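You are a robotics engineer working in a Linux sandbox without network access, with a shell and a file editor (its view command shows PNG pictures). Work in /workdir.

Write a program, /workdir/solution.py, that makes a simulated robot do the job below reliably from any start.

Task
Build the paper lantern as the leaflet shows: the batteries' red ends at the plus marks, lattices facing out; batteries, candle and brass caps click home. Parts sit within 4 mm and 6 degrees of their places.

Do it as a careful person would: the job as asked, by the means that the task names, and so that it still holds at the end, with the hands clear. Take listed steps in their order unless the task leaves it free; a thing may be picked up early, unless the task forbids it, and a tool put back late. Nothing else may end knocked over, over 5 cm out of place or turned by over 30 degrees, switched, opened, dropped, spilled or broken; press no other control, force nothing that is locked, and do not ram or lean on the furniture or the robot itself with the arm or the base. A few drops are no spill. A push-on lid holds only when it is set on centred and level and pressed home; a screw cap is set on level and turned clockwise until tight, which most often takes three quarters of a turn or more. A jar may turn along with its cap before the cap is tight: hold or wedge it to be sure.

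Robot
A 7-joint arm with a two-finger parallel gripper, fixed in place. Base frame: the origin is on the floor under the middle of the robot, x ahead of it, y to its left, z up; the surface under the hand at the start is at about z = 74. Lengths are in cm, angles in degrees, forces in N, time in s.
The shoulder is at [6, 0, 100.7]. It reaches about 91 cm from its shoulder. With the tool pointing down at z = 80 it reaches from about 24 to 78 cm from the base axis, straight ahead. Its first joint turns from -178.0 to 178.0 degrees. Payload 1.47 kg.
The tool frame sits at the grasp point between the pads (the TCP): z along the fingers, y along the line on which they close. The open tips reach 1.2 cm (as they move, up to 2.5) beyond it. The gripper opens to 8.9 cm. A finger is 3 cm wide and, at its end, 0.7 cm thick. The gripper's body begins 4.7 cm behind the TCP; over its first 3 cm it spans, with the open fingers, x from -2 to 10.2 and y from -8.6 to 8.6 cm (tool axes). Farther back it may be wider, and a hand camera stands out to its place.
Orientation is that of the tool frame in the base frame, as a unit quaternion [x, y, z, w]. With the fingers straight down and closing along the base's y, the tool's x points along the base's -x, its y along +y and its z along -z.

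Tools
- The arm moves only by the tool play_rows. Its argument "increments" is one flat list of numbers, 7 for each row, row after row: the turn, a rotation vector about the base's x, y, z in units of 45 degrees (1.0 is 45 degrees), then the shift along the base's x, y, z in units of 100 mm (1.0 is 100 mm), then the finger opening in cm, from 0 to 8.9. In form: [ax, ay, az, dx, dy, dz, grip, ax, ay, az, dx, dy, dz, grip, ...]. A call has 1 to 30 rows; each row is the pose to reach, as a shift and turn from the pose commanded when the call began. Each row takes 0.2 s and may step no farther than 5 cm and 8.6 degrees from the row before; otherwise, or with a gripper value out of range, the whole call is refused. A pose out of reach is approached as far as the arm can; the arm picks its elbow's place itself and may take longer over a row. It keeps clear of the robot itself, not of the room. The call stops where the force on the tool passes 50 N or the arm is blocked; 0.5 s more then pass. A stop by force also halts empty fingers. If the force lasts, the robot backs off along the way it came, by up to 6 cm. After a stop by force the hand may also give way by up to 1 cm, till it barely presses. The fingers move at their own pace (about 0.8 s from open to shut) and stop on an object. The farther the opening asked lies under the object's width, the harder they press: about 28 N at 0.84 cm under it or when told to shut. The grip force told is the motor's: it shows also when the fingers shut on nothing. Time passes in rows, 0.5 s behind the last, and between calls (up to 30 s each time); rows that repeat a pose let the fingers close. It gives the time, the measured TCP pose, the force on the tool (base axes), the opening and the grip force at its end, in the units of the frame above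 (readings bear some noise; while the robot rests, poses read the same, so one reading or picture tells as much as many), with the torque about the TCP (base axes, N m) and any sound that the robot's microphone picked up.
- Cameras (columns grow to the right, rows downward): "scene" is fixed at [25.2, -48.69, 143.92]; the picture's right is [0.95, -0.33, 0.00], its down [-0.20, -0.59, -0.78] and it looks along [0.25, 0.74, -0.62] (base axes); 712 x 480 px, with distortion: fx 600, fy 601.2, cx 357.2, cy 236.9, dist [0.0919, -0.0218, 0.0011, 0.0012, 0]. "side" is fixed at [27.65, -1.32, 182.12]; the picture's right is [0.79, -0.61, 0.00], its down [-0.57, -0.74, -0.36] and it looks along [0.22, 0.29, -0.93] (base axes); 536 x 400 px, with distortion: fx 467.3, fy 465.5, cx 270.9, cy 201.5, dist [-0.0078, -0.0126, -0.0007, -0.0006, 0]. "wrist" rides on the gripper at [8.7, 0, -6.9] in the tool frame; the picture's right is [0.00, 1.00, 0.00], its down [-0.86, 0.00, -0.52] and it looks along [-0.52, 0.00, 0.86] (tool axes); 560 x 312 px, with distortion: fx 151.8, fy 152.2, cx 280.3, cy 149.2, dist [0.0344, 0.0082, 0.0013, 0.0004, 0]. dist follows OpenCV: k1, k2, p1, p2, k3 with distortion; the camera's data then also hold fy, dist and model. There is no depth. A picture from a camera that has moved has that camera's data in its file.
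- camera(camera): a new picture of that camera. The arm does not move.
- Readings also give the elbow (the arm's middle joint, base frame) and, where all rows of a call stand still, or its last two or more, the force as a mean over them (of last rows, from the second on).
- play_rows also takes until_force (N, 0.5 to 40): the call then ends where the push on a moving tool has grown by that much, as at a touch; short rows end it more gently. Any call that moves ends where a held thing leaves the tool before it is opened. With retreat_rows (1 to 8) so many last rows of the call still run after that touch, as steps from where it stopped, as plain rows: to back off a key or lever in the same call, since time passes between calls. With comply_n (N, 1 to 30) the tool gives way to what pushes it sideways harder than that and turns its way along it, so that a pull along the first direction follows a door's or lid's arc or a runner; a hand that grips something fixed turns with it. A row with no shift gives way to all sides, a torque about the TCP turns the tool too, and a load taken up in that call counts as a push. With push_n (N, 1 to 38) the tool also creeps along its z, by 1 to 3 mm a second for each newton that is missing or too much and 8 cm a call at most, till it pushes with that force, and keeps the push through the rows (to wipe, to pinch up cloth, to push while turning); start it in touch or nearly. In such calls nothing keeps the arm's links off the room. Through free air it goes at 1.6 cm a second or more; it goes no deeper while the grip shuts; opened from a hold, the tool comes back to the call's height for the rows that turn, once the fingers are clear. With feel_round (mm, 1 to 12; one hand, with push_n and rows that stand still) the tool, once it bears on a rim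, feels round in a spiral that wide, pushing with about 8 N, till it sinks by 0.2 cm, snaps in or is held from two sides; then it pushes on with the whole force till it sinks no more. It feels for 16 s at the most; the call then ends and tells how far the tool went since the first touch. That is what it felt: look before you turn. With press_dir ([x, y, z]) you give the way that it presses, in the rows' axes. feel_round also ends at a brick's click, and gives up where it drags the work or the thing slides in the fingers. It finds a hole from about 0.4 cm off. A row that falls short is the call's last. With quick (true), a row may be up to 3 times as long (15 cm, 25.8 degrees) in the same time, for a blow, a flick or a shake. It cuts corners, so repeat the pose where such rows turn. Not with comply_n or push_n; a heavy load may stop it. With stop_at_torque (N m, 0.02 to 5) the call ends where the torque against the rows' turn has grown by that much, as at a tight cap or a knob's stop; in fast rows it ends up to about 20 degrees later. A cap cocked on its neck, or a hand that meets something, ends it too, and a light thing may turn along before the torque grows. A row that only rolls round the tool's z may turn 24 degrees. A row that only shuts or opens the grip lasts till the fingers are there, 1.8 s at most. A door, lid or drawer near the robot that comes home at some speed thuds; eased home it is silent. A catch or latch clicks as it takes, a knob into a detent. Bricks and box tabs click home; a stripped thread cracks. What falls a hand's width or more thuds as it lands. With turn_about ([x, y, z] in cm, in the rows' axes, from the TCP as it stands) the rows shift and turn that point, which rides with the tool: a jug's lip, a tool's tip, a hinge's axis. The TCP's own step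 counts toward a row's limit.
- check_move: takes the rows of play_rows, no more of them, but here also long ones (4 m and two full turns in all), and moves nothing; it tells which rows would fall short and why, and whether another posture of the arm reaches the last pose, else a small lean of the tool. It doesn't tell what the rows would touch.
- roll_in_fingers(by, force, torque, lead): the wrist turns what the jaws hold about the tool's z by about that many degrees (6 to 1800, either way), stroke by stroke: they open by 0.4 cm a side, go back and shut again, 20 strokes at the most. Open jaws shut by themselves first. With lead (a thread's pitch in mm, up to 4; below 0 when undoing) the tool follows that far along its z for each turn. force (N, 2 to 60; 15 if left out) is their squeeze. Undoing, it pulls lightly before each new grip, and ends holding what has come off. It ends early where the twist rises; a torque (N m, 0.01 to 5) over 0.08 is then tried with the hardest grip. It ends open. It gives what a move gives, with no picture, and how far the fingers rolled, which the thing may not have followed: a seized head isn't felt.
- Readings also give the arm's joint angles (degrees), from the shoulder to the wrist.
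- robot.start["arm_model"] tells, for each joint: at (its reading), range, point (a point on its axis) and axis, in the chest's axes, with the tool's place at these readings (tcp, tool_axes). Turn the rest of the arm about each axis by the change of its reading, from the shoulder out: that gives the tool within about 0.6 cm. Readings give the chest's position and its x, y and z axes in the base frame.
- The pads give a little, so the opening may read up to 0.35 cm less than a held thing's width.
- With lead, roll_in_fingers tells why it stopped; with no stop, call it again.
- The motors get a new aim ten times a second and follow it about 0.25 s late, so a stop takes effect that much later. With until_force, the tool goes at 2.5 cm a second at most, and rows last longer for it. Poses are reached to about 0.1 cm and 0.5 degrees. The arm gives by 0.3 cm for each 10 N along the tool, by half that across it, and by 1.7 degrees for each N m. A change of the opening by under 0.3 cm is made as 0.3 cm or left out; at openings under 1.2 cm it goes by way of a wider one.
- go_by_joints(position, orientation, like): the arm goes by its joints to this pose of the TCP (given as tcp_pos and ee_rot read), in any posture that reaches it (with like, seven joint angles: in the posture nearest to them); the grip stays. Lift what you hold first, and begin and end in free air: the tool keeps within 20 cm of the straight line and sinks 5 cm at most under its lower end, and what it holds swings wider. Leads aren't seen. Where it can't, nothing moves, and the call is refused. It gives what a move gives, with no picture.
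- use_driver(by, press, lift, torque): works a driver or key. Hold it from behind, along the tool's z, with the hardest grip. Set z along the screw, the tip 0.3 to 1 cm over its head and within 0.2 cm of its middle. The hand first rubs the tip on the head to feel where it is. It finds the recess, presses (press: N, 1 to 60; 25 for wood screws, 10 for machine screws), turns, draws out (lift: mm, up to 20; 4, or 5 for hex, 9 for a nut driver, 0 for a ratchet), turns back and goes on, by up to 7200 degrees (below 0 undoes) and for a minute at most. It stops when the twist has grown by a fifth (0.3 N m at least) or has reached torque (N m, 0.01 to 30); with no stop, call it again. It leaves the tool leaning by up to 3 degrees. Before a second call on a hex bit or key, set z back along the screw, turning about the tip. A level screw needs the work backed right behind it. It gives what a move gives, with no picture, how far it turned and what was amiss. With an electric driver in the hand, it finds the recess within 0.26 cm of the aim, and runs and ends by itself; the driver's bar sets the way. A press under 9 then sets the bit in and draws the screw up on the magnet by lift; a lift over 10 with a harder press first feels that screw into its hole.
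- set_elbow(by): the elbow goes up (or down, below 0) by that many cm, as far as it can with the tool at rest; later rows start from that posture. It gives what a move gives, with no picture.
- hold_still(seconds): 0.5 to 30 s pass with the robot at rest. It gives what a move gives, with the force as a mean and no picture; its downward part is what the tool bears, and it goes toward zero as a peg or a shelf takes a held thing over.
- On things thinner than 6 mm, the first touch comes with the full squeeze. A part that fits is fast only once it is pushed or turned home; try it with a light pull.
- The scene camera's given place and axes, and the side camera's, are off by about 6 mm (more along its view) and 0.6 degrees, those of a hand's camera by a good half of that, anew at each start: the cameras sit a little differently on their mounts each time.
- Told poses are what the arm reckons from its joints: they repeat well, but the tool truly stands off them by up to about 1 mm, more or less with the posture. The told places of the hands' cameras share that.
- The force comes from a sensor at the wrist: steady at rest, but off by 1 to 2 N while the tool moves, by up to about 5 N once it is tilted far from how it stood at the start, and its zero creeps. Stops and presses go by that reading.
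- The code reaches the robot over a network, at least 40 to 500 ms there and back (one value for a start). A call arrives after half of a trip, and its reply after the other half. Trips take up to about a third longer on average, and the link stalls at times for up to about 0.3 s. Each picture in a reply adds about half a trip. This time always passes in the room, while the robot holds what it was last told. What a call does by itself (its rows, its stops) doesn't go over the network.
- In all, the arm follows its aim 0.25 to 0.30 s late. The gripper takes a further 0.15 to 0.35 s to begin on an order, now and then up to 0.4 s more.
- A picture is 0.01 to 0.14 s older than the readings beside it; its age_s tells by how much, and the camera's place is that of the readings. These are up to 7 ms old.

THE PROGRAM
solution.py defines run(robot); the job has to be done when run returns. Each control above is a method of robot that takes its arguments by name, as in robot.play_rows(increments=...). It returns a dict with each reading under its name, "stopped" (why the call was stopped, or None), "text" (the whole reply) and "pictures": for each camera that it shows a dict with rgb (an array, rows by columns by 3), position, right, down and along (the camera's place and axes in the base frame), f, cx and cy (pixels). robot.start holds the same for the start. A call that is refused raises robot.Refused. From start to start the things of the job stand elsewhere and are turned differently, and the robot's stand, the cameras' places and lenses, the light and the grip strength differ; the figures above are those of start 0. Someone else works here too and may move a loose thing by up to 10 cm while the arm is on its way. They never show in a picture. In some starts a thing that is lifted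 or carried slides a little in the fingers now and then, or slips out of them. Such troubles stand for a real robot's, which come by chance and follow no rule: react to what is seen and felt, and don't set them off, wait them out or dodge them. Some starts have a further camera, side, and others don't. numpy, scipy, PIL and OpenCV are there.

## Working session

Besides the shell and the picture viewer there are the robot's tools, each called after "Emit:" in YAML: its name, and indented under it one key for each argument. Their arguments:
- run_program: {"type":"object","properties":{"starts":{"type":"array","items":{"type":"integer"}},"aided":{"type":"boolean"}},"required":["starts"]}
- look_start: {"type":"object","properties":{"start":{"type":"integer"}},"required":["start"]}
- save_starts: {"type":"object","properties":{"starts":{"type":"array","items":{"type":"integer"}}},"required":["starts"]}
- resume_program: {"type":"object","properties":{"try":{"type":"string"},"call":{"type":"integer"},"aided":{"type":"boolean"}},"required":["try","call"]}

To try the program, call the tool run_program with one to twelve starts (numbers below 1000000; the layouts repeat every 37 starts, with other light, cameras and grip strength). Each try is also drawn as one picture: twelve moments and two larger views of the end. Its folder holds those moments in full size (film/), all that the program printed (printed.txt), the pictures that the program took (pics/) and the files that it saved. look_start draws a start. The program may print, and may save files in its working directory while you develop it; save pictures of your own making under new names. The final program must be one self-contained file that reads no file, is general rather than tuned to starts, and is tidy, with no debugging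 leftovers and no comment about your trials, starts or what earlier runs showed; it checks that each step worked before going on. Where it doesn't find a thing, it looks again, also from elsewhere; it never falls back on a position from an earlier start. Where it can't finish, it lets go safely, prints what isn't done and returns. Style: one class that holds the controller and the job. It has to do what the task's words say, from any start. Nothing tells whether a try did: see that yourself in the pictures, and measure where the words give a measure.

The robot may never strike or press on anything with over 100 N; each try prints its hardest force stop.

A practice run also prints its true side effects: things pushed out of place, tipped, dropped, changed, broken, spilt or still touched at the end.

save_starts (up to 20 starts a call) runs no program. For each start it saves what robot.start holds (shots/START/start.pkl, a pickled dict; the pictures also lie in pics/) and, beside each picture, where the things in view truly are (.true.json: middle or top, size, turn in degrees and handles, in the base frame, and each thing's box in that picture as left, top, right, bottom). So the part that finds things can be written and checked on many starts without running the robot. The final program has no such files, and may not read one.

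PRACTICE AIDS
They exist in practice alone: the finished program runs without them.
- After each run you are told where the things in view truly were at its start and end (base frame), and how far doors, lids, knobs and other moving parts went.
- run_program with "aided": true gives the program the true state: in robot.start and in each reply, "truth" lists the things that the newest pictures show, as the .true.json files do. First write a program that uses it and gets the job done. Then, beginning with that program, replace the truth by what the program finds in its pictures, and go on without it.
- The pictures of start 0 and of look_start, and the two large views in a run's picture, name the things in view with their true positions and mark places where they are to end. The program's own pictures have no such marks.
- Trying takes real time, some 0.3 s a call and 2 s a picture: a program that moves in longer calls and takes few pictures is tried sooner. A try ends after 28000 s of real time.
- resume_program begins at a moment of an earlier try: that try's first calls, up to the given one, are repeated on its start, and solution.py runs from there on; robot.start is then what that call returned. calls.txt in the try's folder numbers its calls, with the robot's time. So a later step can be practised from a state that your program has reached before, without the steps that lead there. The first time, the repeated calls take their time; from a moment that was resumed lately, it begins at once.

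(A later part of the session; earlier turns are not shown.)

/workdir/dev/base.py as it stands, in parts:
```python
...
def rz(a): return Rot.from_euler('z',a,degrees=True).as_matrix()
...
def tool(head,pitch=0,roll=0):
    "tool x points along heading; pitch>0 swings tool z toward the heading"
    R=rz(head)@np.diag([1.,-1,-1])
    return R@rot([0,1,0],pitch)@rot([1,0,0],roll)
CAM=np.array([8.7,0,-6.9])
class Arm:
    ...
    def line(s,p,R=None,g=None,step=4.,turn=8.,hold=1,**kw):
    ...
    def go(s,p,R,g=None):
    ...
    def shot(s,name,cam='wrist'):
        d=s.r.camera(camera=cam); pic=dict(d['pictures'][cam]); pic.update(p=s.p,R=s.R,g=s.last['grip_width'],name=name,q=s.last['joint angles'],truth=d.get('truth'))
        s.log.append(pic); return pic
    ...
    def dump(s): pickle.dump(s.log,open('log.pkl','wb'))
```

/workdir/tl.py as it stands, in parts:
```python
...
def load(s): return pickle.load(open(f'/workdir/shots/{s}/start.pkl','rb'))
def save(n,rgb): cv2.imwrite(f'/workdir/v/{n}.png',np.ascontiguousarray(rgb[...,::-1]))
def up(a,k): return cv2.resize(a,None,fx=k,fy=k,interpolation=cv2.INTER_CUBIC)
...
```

```bash
cd /workdir; ls runs/004_start0 runs/004_start0/pics | head -60; head -c 400 runs/004_start0/printed.txt; head -5 runs/004_start0/calls.txt; python3 -c "
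from tl import *
L=pickle.load(open('runs/004_start0/log.pkl','rb'))
for i,p in enumerate(L): print(i,p['name'],p['p'],p['q'])
save('a',np.vstack([np.hstack([up(L[i+j]['rgb'],1.6) for j in (0,1)]) for i in (0,2,4)]))
"
```

```text
runs/004_start0:
calls.txt
film
film.png
log.pkl
pics
printed.txt
solution.py

runs/004_start0/pics:
000_scene.json
000_scene.png
000_side.json
000_side.png
000_wrist.json
000_wrist.png
006_wrist.json
006_wrist.png
009_wrist.json
009_wrist.png
011_wrist.json
011_wrist.png
014_wrist.json
014_wrist.png
016_wrist.json
016_wrist.png
020_wrist.json
020_wrist.png
022_wrist.json
022_wrist.png
026_wrist.json
026_wrist.png
028_wrist.json
028_wrist.png
031_wrist.json
031_wrist.png
036_wrist.json
036_wrist.png
039_wrist.json
039_wrist.png
045_wrist.json
045_wrist.png
047_wrist.json
047_wrist.png
053_wrist.json
053_wrist.png
060_wrist.json
060_wrist.png
062_wrist.json
062_wrist.png
/workdir/runs/004_start0 ['.link', 'solution.py', 'printed.txt', 'pics'] True ['stopped', 'text', 'time', 'tcp_pos', 'ee_rot', 'ft_force', 'ft_torque', 'grip_width', 'finger_force', 'joint angles', 'elbow', 'chest position', 'chest axes', 'truth', 'pictures', 'arm_model']
[{'name': 'lantern plinth', 'centre': [39.7, 28.8, 76.0], 'size': [16.0, 16.0, 3.9], 'yaw': 32.0, 'tilt': 0, 'foot_top_z': [74.1 1.0 s play_rows
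2 3.6 s play_rows
3 6.2 s play_rows
4 9.1 s play_rows
5 9.1 s camera
0 plinth [39.81 28.64 84.61] [45.6, 5.4, -5.4, 132.2, 0.8, 42.6, 97.8]
1 plinth [39.85 28.9  84.65] [39.8, 5.5, 0.8, 132.0, -0.5, 42.4, 8.7]
2 plinth [39.68 28.92 84.68] [33.8, 5.3, 6.8, 132.4, -0.9, 42.2, -80.7]
3 plinth top [36.48 26.79 83.57] [-6.5, -8.6, 55.3, 164.9, 14.4, -9.9, 3.7]
4 plinth top [36.4  26.81 79.63] [-75.1, -10.6, 119.7, 164.7, -3.1, -20.2, 18.7]
5 rail [46.64  6.47 85.67] [-10.0, -9.7, 18.4, 153.8, 67.7, 20.6, -93.5]
6 rail [48.91  8.45 81.99] [-14.8, 8.4, 25.9, 134.9, -6.1, 37.6, -25.4]
7 post [63.63 20.16 95.79] [-2.5, 31.4, 30.0, 79.8, -15.9, 73.0, -12.5]
8 post [60.98 17.91 92.59] [-26.8, 11.7, 44.1, 125.2, 16.3, 18.8, -40.5]
9 post [63.34 21.09 94.9 ] [8.4, 29.8, 16.0, 80.5, -8.4, 71.2, 74.2]
10 post [64.48 19.73 94.93] [-13.5, 38.2, 46.9, 78.0, -27.7, 75.4, -97.0]
11 candle [73.29 -1.85 86.22] [-15.1, 49.7, 23.2, 64.1, -18.7, 69.8, -33.8]
12 panel [29.19 45.5  92.52] [10.8, 17.4, 57.0, 111.2, -17.0, 60.3, 30.3]
13 panel [28.33 45.47 92.54] [-2.3, 28.0, 75.4, 111.4, -30.4, 64.3, -49.4]
14 panel [28.07 42.99 92.3 ] [18.9, -1.3, 43.3, 128.6, 3.2, 42.5, 170.0]
15 roof [17.94 38.66 84.66] [-16.6, 42.1, 93.5, 136.6, -51.2, 59.2, -139.7]
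16 cap [12.27 50.9  80.93] [22.1, 47.6, 69.8, 114.2, -53.7, 59.3, -131.9]
```

View /workdir/v/a.png

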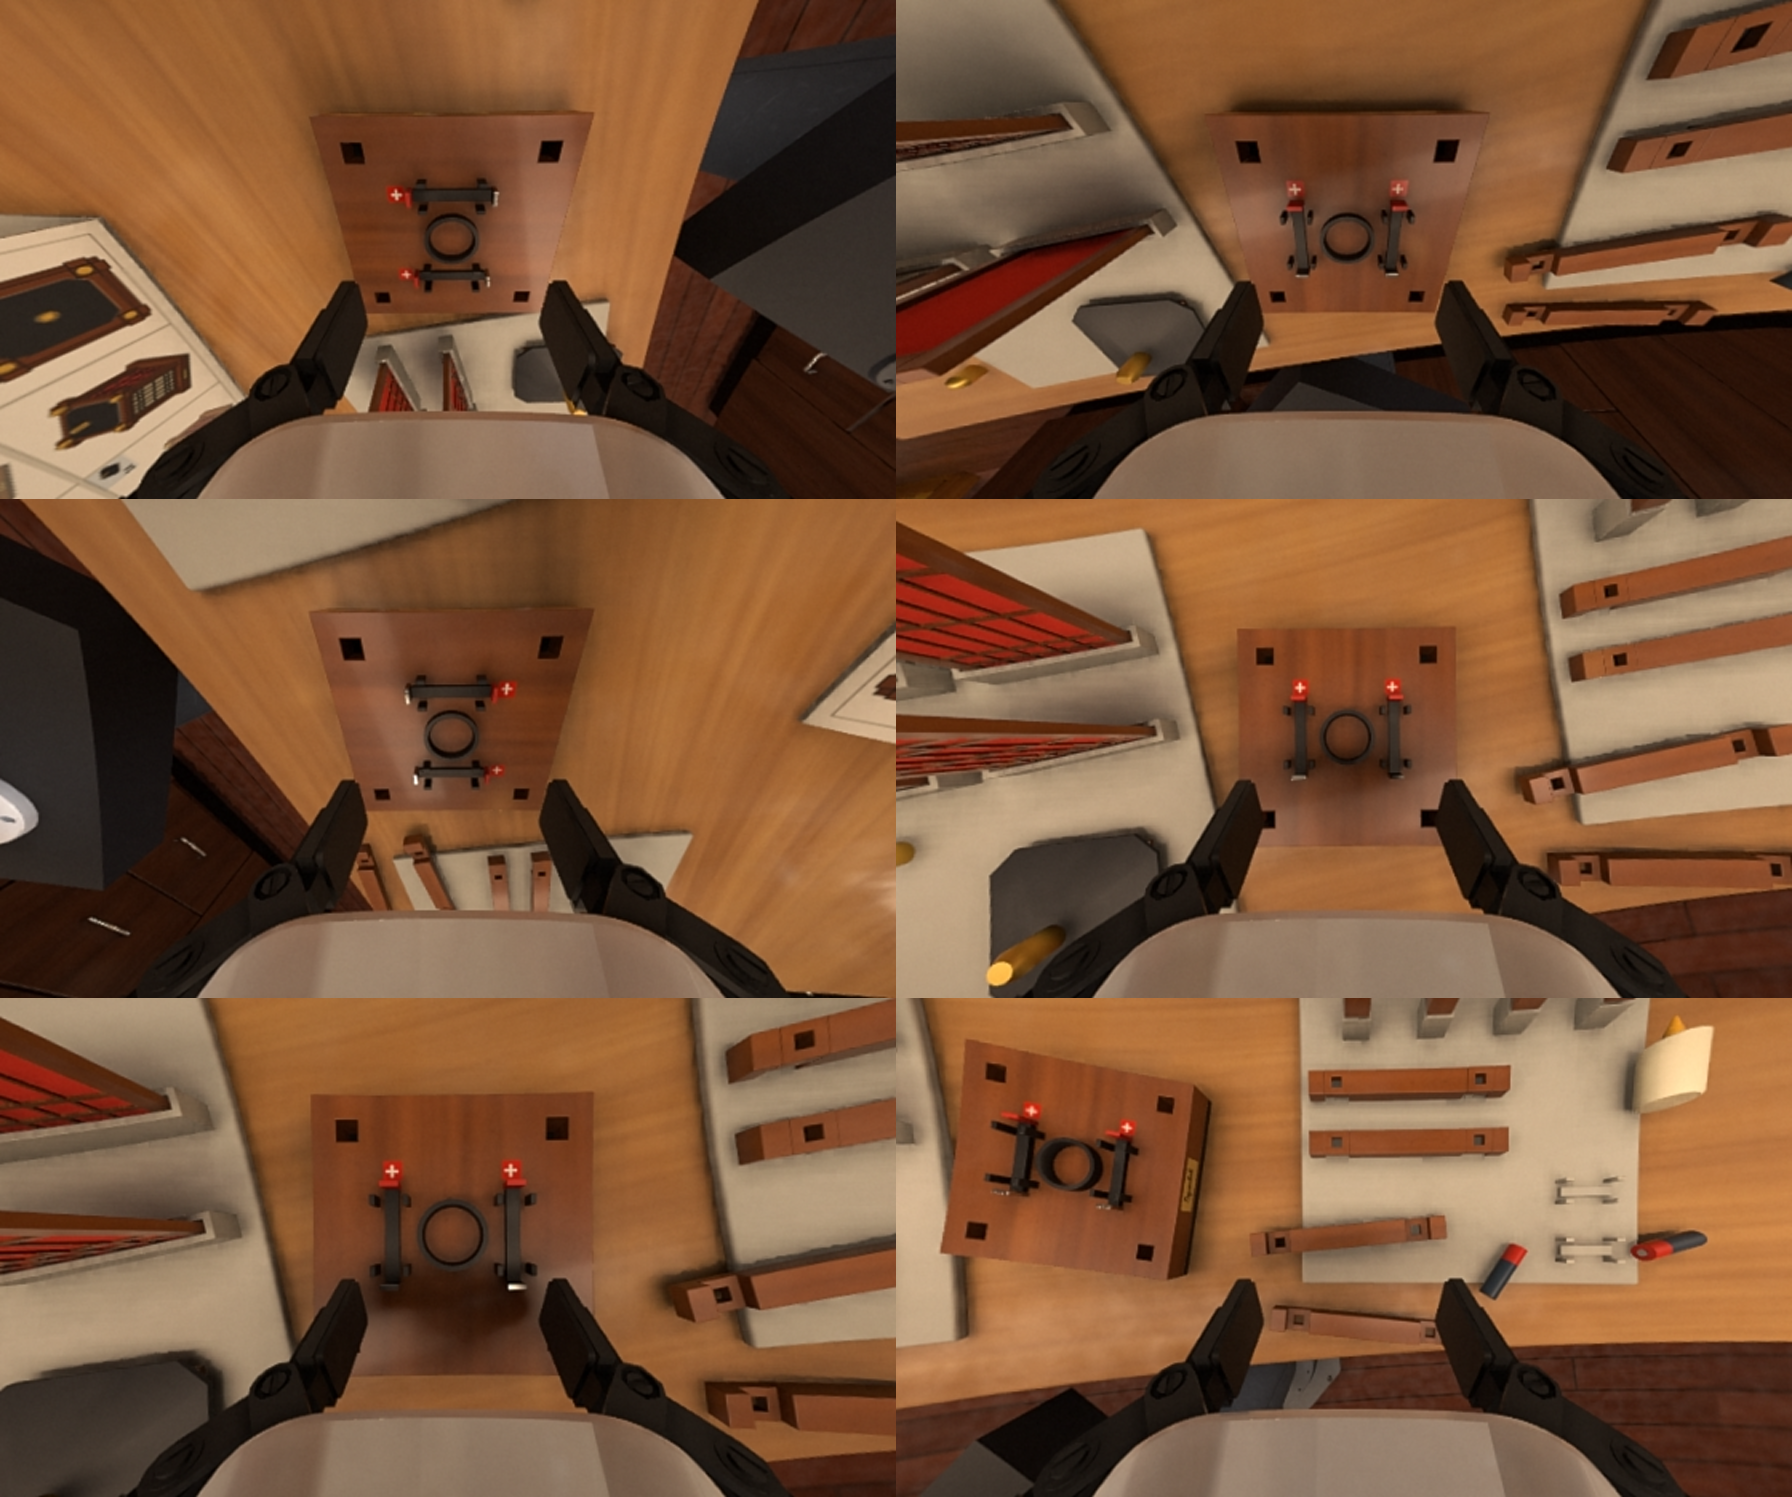

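```bash
cd /workdir; python3 -c "
from tl import *
L=pickle.load(open('runs/004_start0/log.pkl','rb'))
save('a',np.vstack([np.hstack([up(L[i+j]['rgb'][:250,80:480],2.2) for j in (0,1)]) for i in (6,8,10)]))
save('b',np.vstack([np.hstack([up(L[min(16,i+j)]['rgb'][:250,80:480],2.2) for j in (0,1)]) for i in (12,14,16)]))
"
```

```text
(no output)
```

View /workdir/v/a.png

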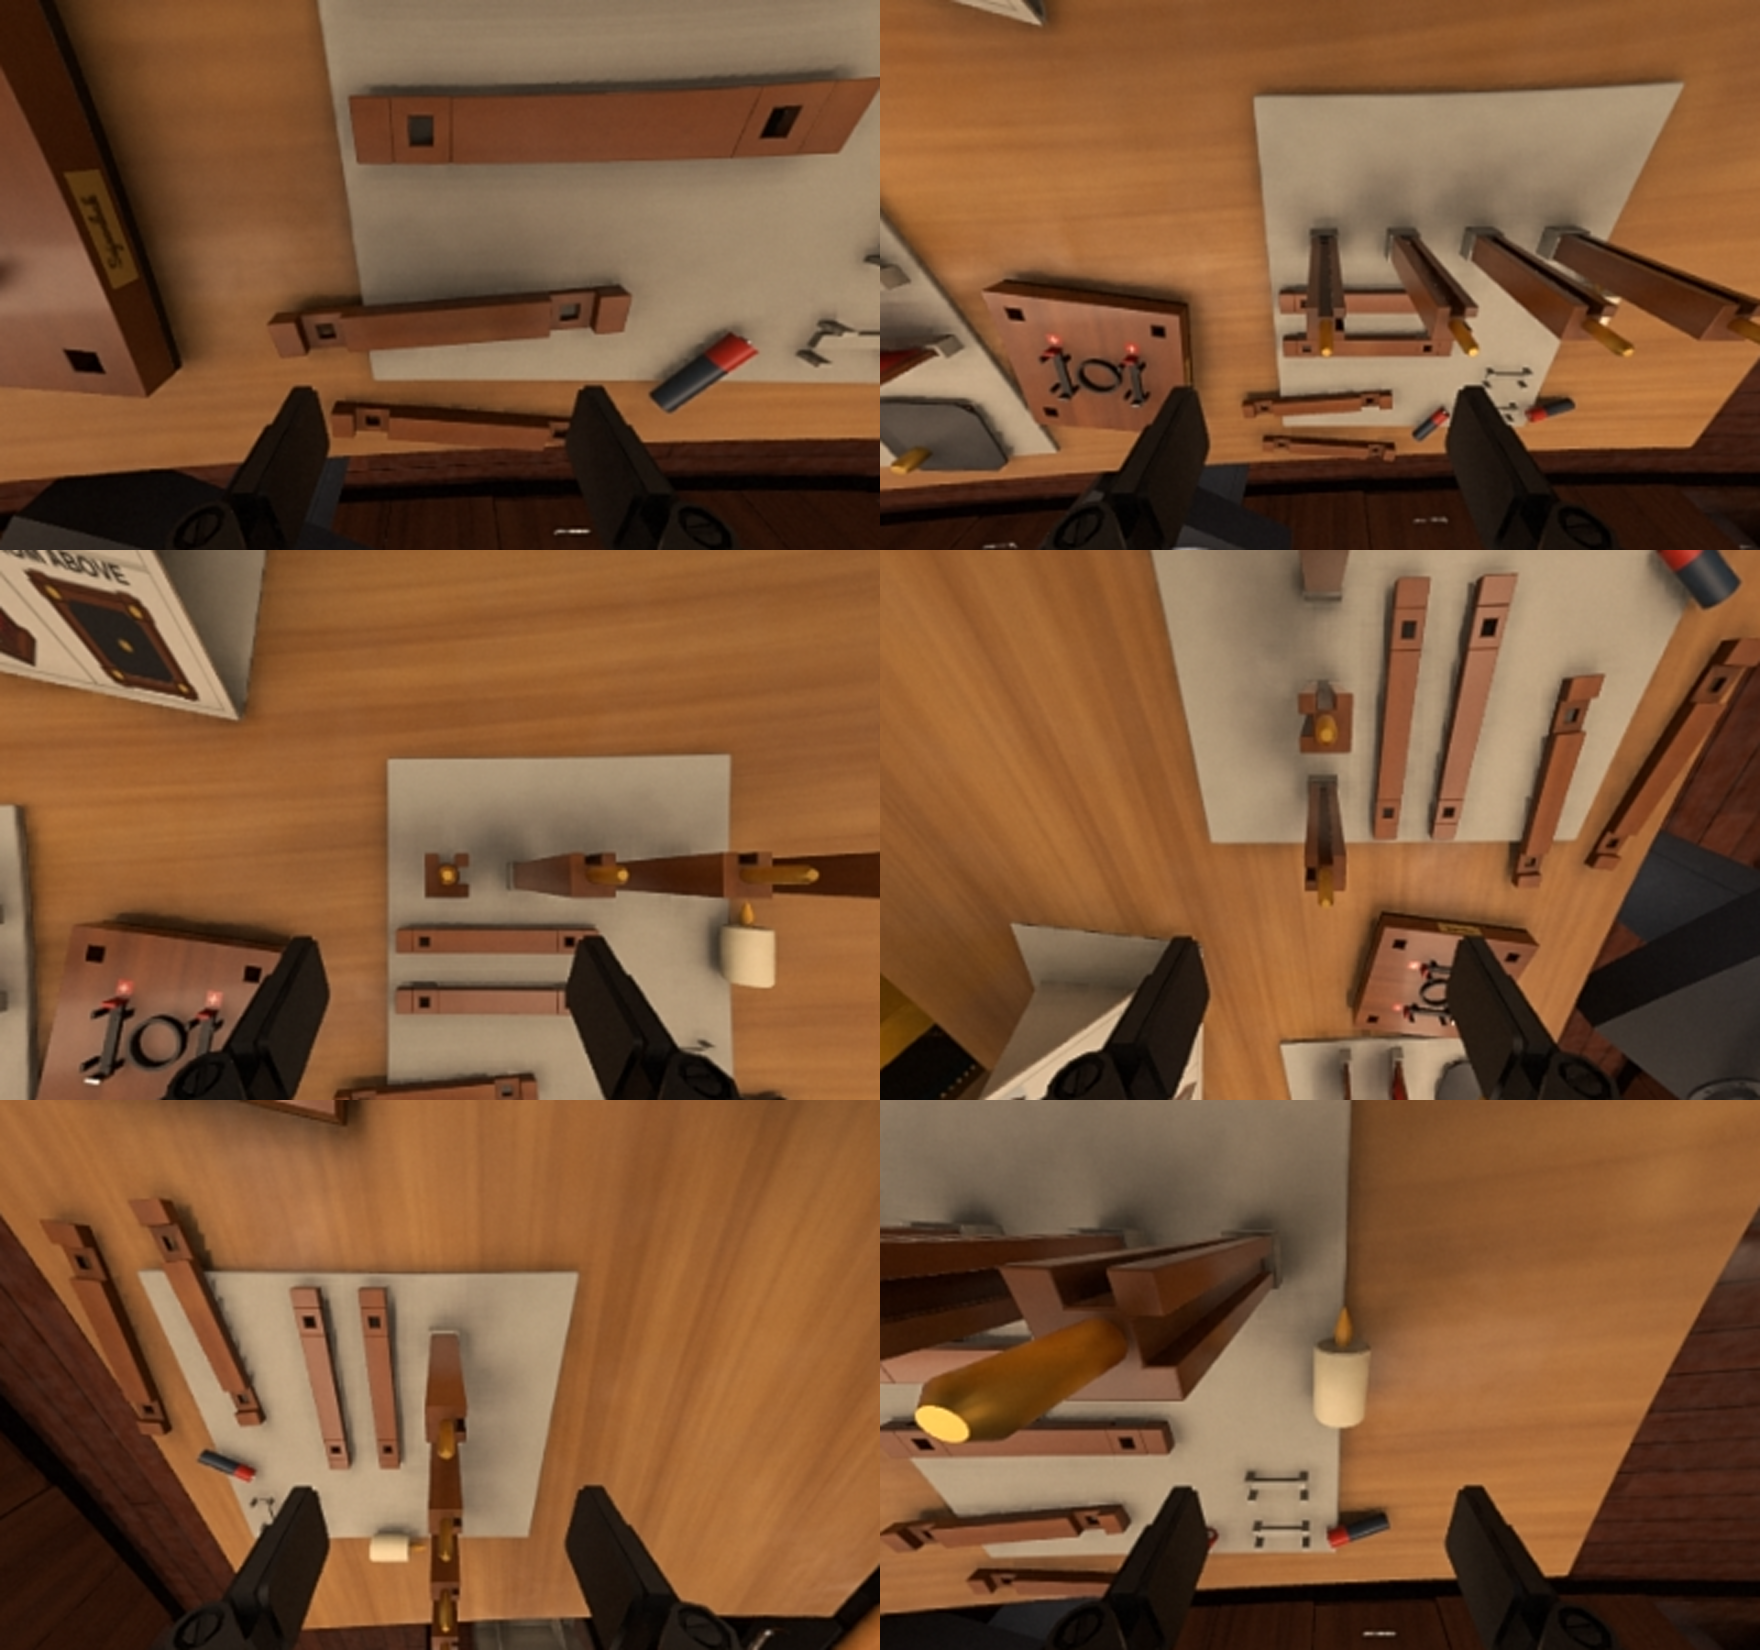

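View /workdir/v/b.png

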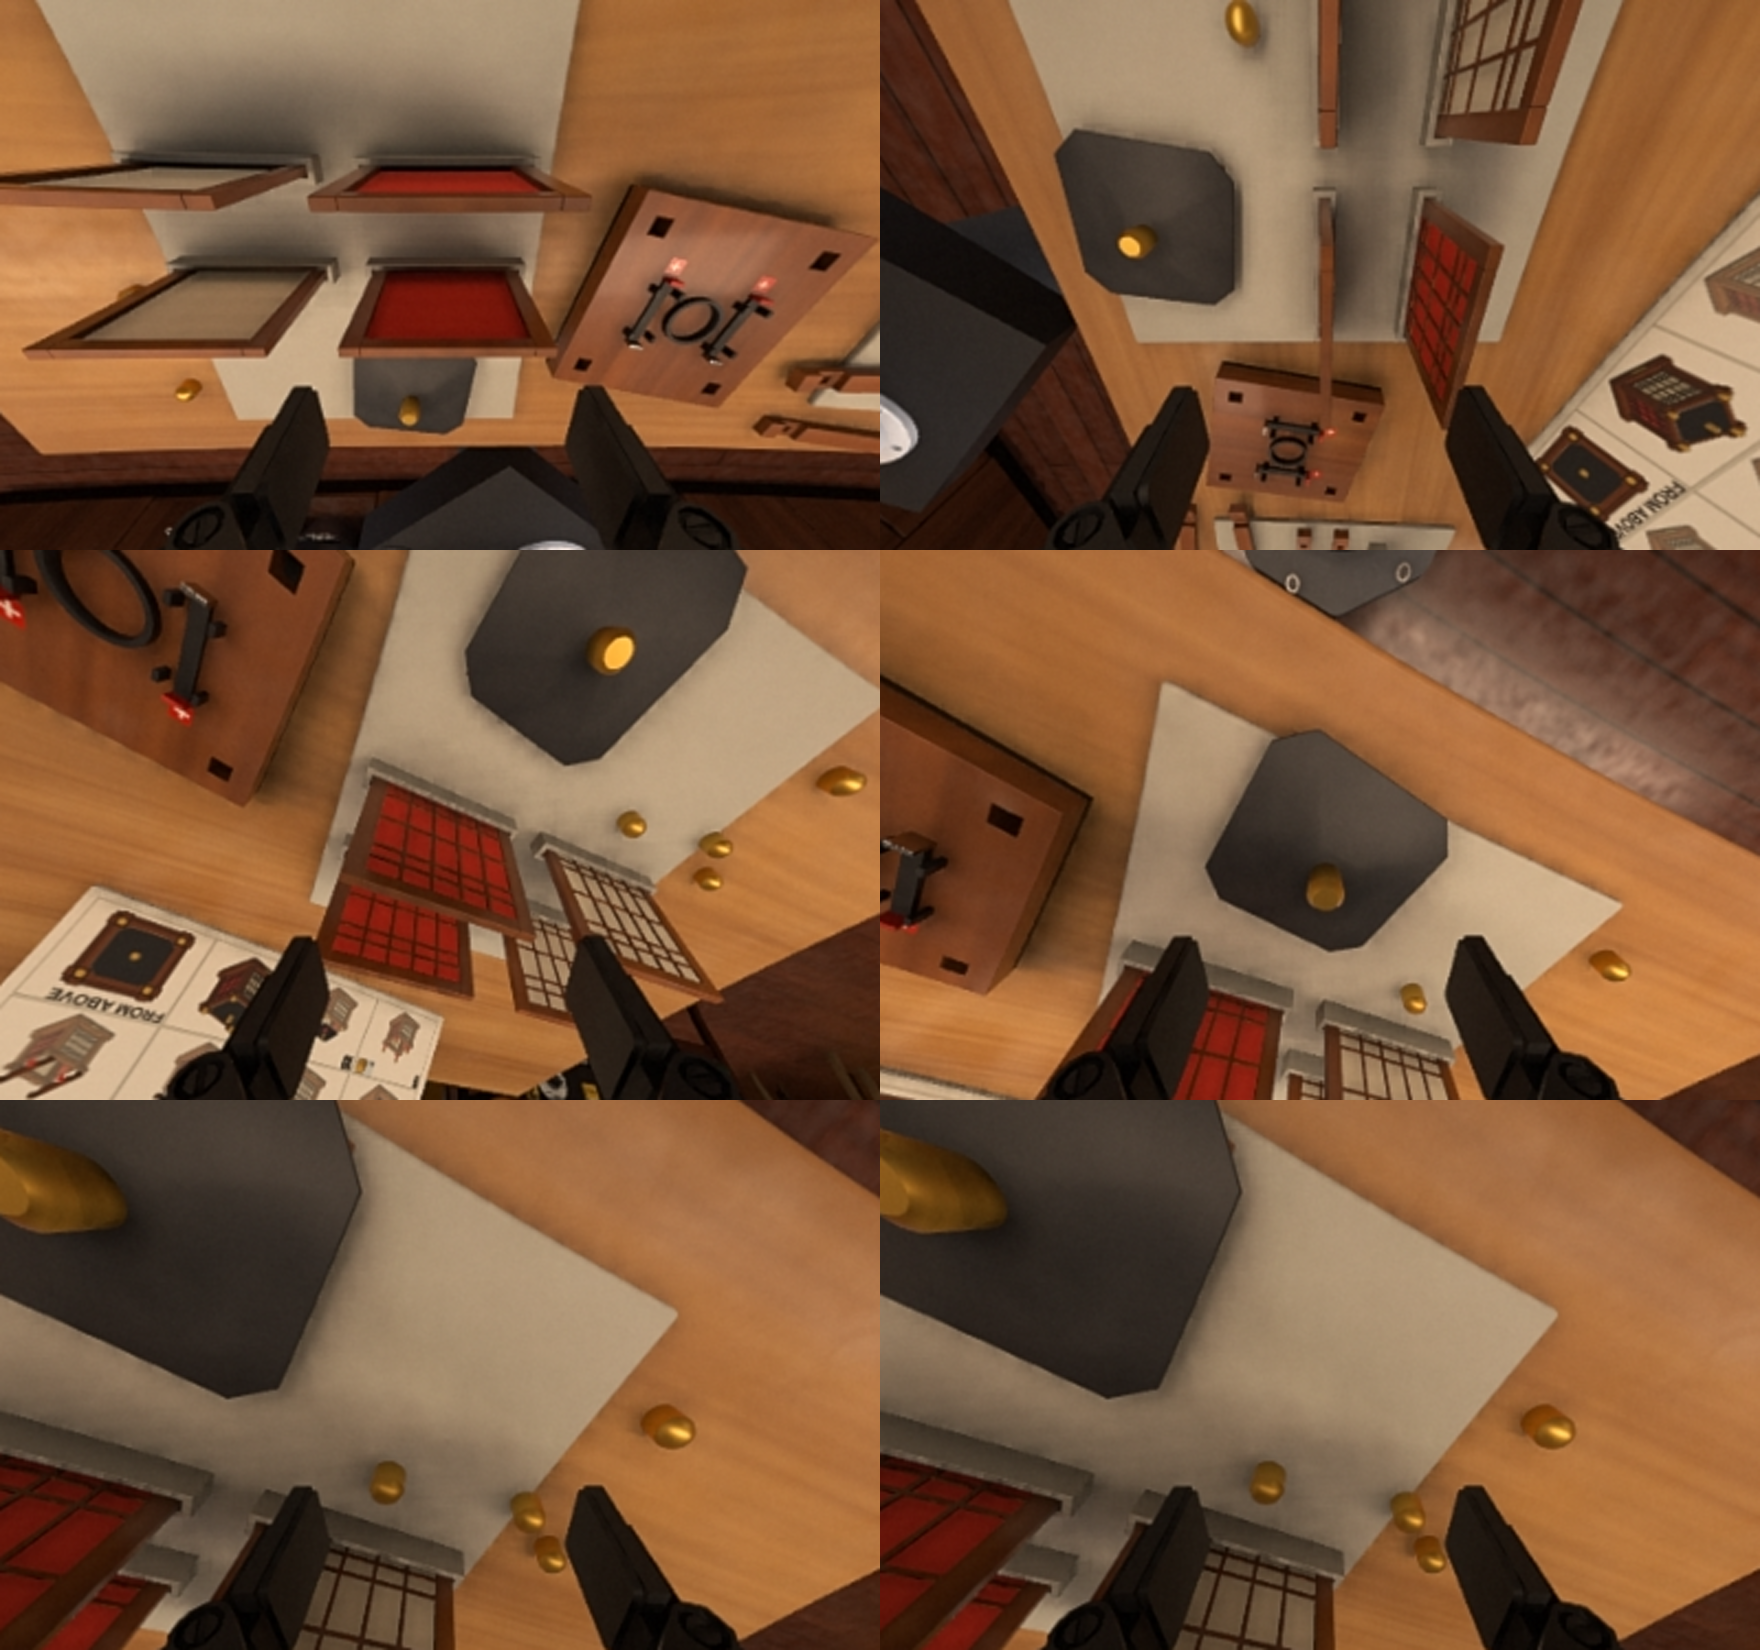

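```bash
cd /workdir; cat >> tl.py <<'E'
def ray(p,uv):
    K=np.array([[p['f'],0,p['cx']],[0,p['fy'],p['cy']],[0,0,1]])
    n=cv2.undistortPointsIter(np.array(uv,float).reshape(-1,1,2),K,np.array(p['dist']),None,None,(3,50,1e-9))[:,0]
    d=n[:,:1]*p['right']+n[:,1:]*p['down']+p['along']; return d/np.linalg.norm(d,axis=1,keepdims=True)
def tri(obs):
    A=np.zeros((3,3));b=np.zeros(3)
    for p,uv in obs:
        d=ray(p,uv)[0];M=np.eye(3)-np.outer(d,d);A+=M;b+=M@p['position']
    return np.linalg.solve(A,b)
def onz(p,uv,z):
    d=ray(p,uv);return p['position']+d*((z-p['position'][2])/d[:,2:])
def tile(ims,n):
    h=max(i.shape[0] for i in ims);w=max(i.shape[1] for i in ims)
    ims=[np.pad(i,((0,h-i.shape[0]),(0,w-i.shape[1]),(0,0))) for i in ims]
    ims+=[np.zeros_like(ims[0])]*(-len(ims)%n)
    return np.vstack([np.hstack(ims[i:i+n]) for i in range(0,len(ims),n)])
E
python3 -c "
from tl import *
P=load(0)['pictures']
print(onz(P['scene'],[[242,137],[383,202],[435,166]],74))
print(tri([(P['scene'],[435,53.5]),(P['side'],[294,35])]))
"
```

```text
[[40.45463843 78.37848913 74.        ]
 [62.34915463 43.0551714  74.        ]
 [77.92070944 52.01093542 74.        ]]
[75.86880016 52.62483877 99.06643544]
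```

```bash
cd /workdir; cat > dev/e2.py <<'E'
def run(robot):
    a=Arm(robot)
    A=np.array([40.5,78.4,74]);B=np.array([62.3,43.1,74]);up=np.array([13.6,9.5,25.])
    a.go([30,35,108],tool(180))
    n=np.cross(B-A,up);n/=np.linalg.norm(n); print(n)
    h=np.degrees(np.arctan2(n[1],n[0]))
    for v,us in ((.75,(.3,.55,.85)),(.47,(.85,.6,.35,.15)),(.25,(.3,.6))):
        for u in us:
            R=rz(-14)@tool(h,-27)
            t=A+(B-A)*u+up*v; along=R@np.array([-.52,0,.856])
            a.line(t-along*15.5-R@CAM,R); a.shot('leaf')
    a.line([35,40,112],tool(180))
    a.go([45,10,112],tool(0))
    a.go([38,-20,122],tool(-20))
    for h in (-20,-110):
        a.go([34,-20,122],tool(h))
        for g in (8.9,6,3.2,1.4,0):
            a.line(a.cp,g=g,hold=5); a.shot('grip','scene')
            if h==-20: a.shot('gripw')
    a.dump()
E
cat dev/base.py dev/e2.py > solution.py
```

```text
(no output)
```

Emit:
run_program:
  starts: [0]

```text
start 0: the program ran to its end; ended at 60 s after 51 calls; force stops 0; side effects: none; picture: runs/005_start0/film.png
truly, at the start (base frame, cm): lantern plinth middle [39.7, 28.8, 76.0], turned 32.0 degrees; grooved post middle [63.9, 20.4, 83.0], turned -49.0 degrees; grooved post middle [68.2, 15.5, 83.0], turned -49.0 degrees; grooved post middle [72.5, 10.6, 83.0], turned -49.0 degrees; grooved post middle [76.7, 5.7, 83.0], turned -49.0 degrees; cream lattice panel middle [18.7, 55.3, 80.7], turned -45.0 degrees; red lattice panel middle [28.8, 45.0, 80.7], turned -45.0 degrees; cream lattice panel middle [23.7, 60.2, 80.7], turned -45.0 degrees; red lattice panel middle [33.8, 50.0, 80.7], turned -45.0 degrees; top rail middle [44.3, 2.5, 74.6], turned -55.0 degrees; top rail middle [49.5, 9.0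, 75.4], turned 136.0 degrees; top rail middle [58.9, 10.4, 75.4], turned -49.0 degrees; top rail middle [62.7, 13.6, 75.4], turned -49.0 degrees; lantern roof middle [18.0, 38.7, 77.1], turned 127.0 degrees; lantern battery middle [66.1, -11.5, 75.2], turned 144.0 degrees; lantern battery middle [55.9, -3.1, 75.5], turned 8.0 degrees
truly, at the end (base frame, cm): lantern plinth middle [39.7, 28.8, 76.0], turned 32.0 degrees; grooved post middle [63.9, 20.4, 83.0], turned -49.0 degrees; grooved post middle [68.2, 15.5, 83.0], turned -49.0 degrees; grooved post middle [72.5, 10.6, 83.0], turned -49.0 degrees; grooved post middle [76.7, 5.7, 83.0], turned -49.0 degrees; cream lattice panel middle [18.7, 55.3, 80.7], turned -45.0 degrees; red lattice panel middle [28.8, 45.0, 80.7], turned -45.0 degrees; cream lattice panel middle [23.7, 60.2, 80.7], turned -45.0 degrees; red lattice panel middle [33.8, 50.0, 80.7], turned -45.0 degrees; top rail middle [44.3, 2.5, 74.6], turned -55.0 degrees; top rail middle [49.5, 9.0, 75.4], turned 136.0 degrees; top rail middle [58.9, 10.4, 75.4], turned -49.0 degrees; top rail middle [62.7, 13.6, 75.4], turned -49.0 degrees; lantern roof middle [18.0, 38.7, 77.1], turned 127.0 degrees; lantern battery middle [66.1, -11.5, 75.2], turned 144.0 degrees; lantern battery middle [55.9, -3.1, 75.5], turned 8.0 degrees
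[-0.70928791 -0.4380305   0.55230421]
off 15.480235786317985 10.465769337670695 time: 28.2
tcp_pos: [36.89, -2.84, 115.0]
ee_rot: [0.996, -0.05, 0.075, -0.014]
ft_force: [0.2, 0.3, -0.2]
ft_torque: [-0.05, 0.03, -0.02]
grip_width: 8.88
finger_force: 0.1
joint angles: [3.7, -37.5, -6.5, 121.5, -2.6, 87.2, 4.0]
elbow: [-7.6, -1.52, 127.11]
joints allow a turn about the tool's z of: [130.0, -260.0]
chest position: [-0.01, 0.0, 100.71]
chest axes: [[1.0, 0.0, 0.0], [0.0, 1.0, 0.0], [0.0, 0.0, 1.0]]
```

```bash
cd /workdir; sed -n 18,40p runs/005_start0/calls.txt; python3 -c "
from tl import *
L=pickle.load(open('runs/005_start0/log.pkl','rb'))
for i,p in enumerate(L): print(i,p['name'],p['p'],p['q'],p['g'])
save('a',tile([up(L[i]['rgb'][10:230,150:410],2.4) for i in range(9)],3))
save('b',tile([L[i]['rgb'] for i in range(9,len(L)) if L[i]['name']=='grip'][::2][:6],2))
"
```

```text
18 18.3 s play_rows
19 18.4 s camera
20 21.2 s play_rows
21 23.4 s play_rows
22 25.8 s play_rows
23 28.2 s play_rows
24 30.0 s play_rows
25 31.0 s play_rows
26 32.9 s play_rows
27 32.9 s camera
28 33.0 s camera
29 35.4 s play_rows
30 35.5 s camera
31 35.6 s camera
32 38.0 s play_rows
33 38.1 s camera
34 38.2 s camera
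35 40.5 s play_rows
36 40.5 s camera
37 40.7 s camera
38 43.1 s play_rows
39 43.2 s camera
40 43.4 s camera
0 leaf [ 46.91  61.36 101.76] [62.3, 60.7, -9.7, 20.5, -4.2, 85.8, -133.5] 8.88
1 leaf [ 52.33  52.48 101.72] [58.6, 35.8, -10.8, 64.4, -4.8, 65.4, -139.7] 8.88
2 leaf [ 58.84  41.91 101.75] [48.6, 27.5, -10.6, 77.8, -3.4, 58.6, -150.6] 8.88
3 leaf [55.06 39.37 94.71] [49.9, 20.4, -10.2, 99.7, -6.4, 43.8, -147.1] 8.88
4 leaf [49.55 48.17 94.71] [59.1, 25.5, -10.0, 91.8, -8.6, 48.5, -136.4] 8.88
5 leaf [44.09 56.99 94.66] [66.7, 34.6, -9.6, 77.2, -9.0, 55.7, -128.2] 8.88
6 leaf [39.77 64.04 94.69] [70.5, 46.6, -7.8, 57.0, -9.4, 65.4, -123.0] 8.88
7 leaf [40.1  56.62 89.2 ] [70.8, 32.8, -10.4, 89.2, -11.0, 46.5, -122.4] 8.88
8 leaf [46.66 46.03 89.27] [60.8, 22.6, -10.7, 105.4, -11.1, 38.1, -132.4] 8.88
9 grip [ 33.94 -20.04 121.99] [-4.4, -20.6, -21.8, 93.2, -8.0, 105.7, -7.2] 8.88
10 gripw [ 33.94 -20.04 121.99] [-4.4, -20.6, -21.8, 93.2, -8.0, 105.7, -7.2] 8.88
11 grip [ 33.94 -20.04 121.99] [-4.4, -20.6, -21.8, 93.2, -8.0, 105.7, -7.2] 5.99
12 gripw [ 33.94 -20.04 121.99] [-4.4, -20.6, -21.8, 93.2, -8.0, 105.7, -7.2] 5.99
13 grip [ 33.94 -20.04 121.99] [-4.4, -20.6, -21.8, 93.2, -8.0, 105.7, -7.2] 3.19
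14 gripw [ 33.94 -20.04 121.99] [-4.4, -20.6, -21.8, 93.2, -8.0, 105.7, -7.2] 3.19
15 grip [ 33.94 -20.04 121.99] [-4.4, -20.6, -21.8, 93.2, -8.0, 105.7, -7.2] 1.4
16 gripw [ 33.94 -20.04 121.99] [-4.4, -20.6, -21.8, 93.2, -8.0, 105.7, -7.2] 1.4
17 grip [ 33.94 -20.04 121.99] [-4.4, -20.6, -21.8, 93.2, -8.0, 105.7, -7.2] 0.0
18 gripw [ 33.94 -20.04 121.99] [-4.4, -20.6, -21.8, 93.2, -8.0, 105.7, -7.2] 0.0
19 grip [ 33.93 -19.98 122.  ] [-20.5, -18.7, -10.6, 92.9, -3.8, 105.6, 78.5] 8.88
20 grip [ 33.93 -19.98 122.  ] [-20.5, -18.7, -10.6, 92.9, -3.8, 105.6, 78.5] 5.99
21 grip [ 33.93 -19.98 122.  ] [-20.5, -18.7, -10.6, 92.9, -3.8, 105.6, 78.5] 3.19
22 grip [ 33.93 -19.98 122.  ] [-20.5, -18.7, -10.6, 92.9, -3.8, 105.6, 78.5] 1.4
23 grip [ 33.93 -19.98 122.  ] [-20.5, -18.7, -10.6, 92.9, -3.8, 105.6, 78.5] 0.0
```

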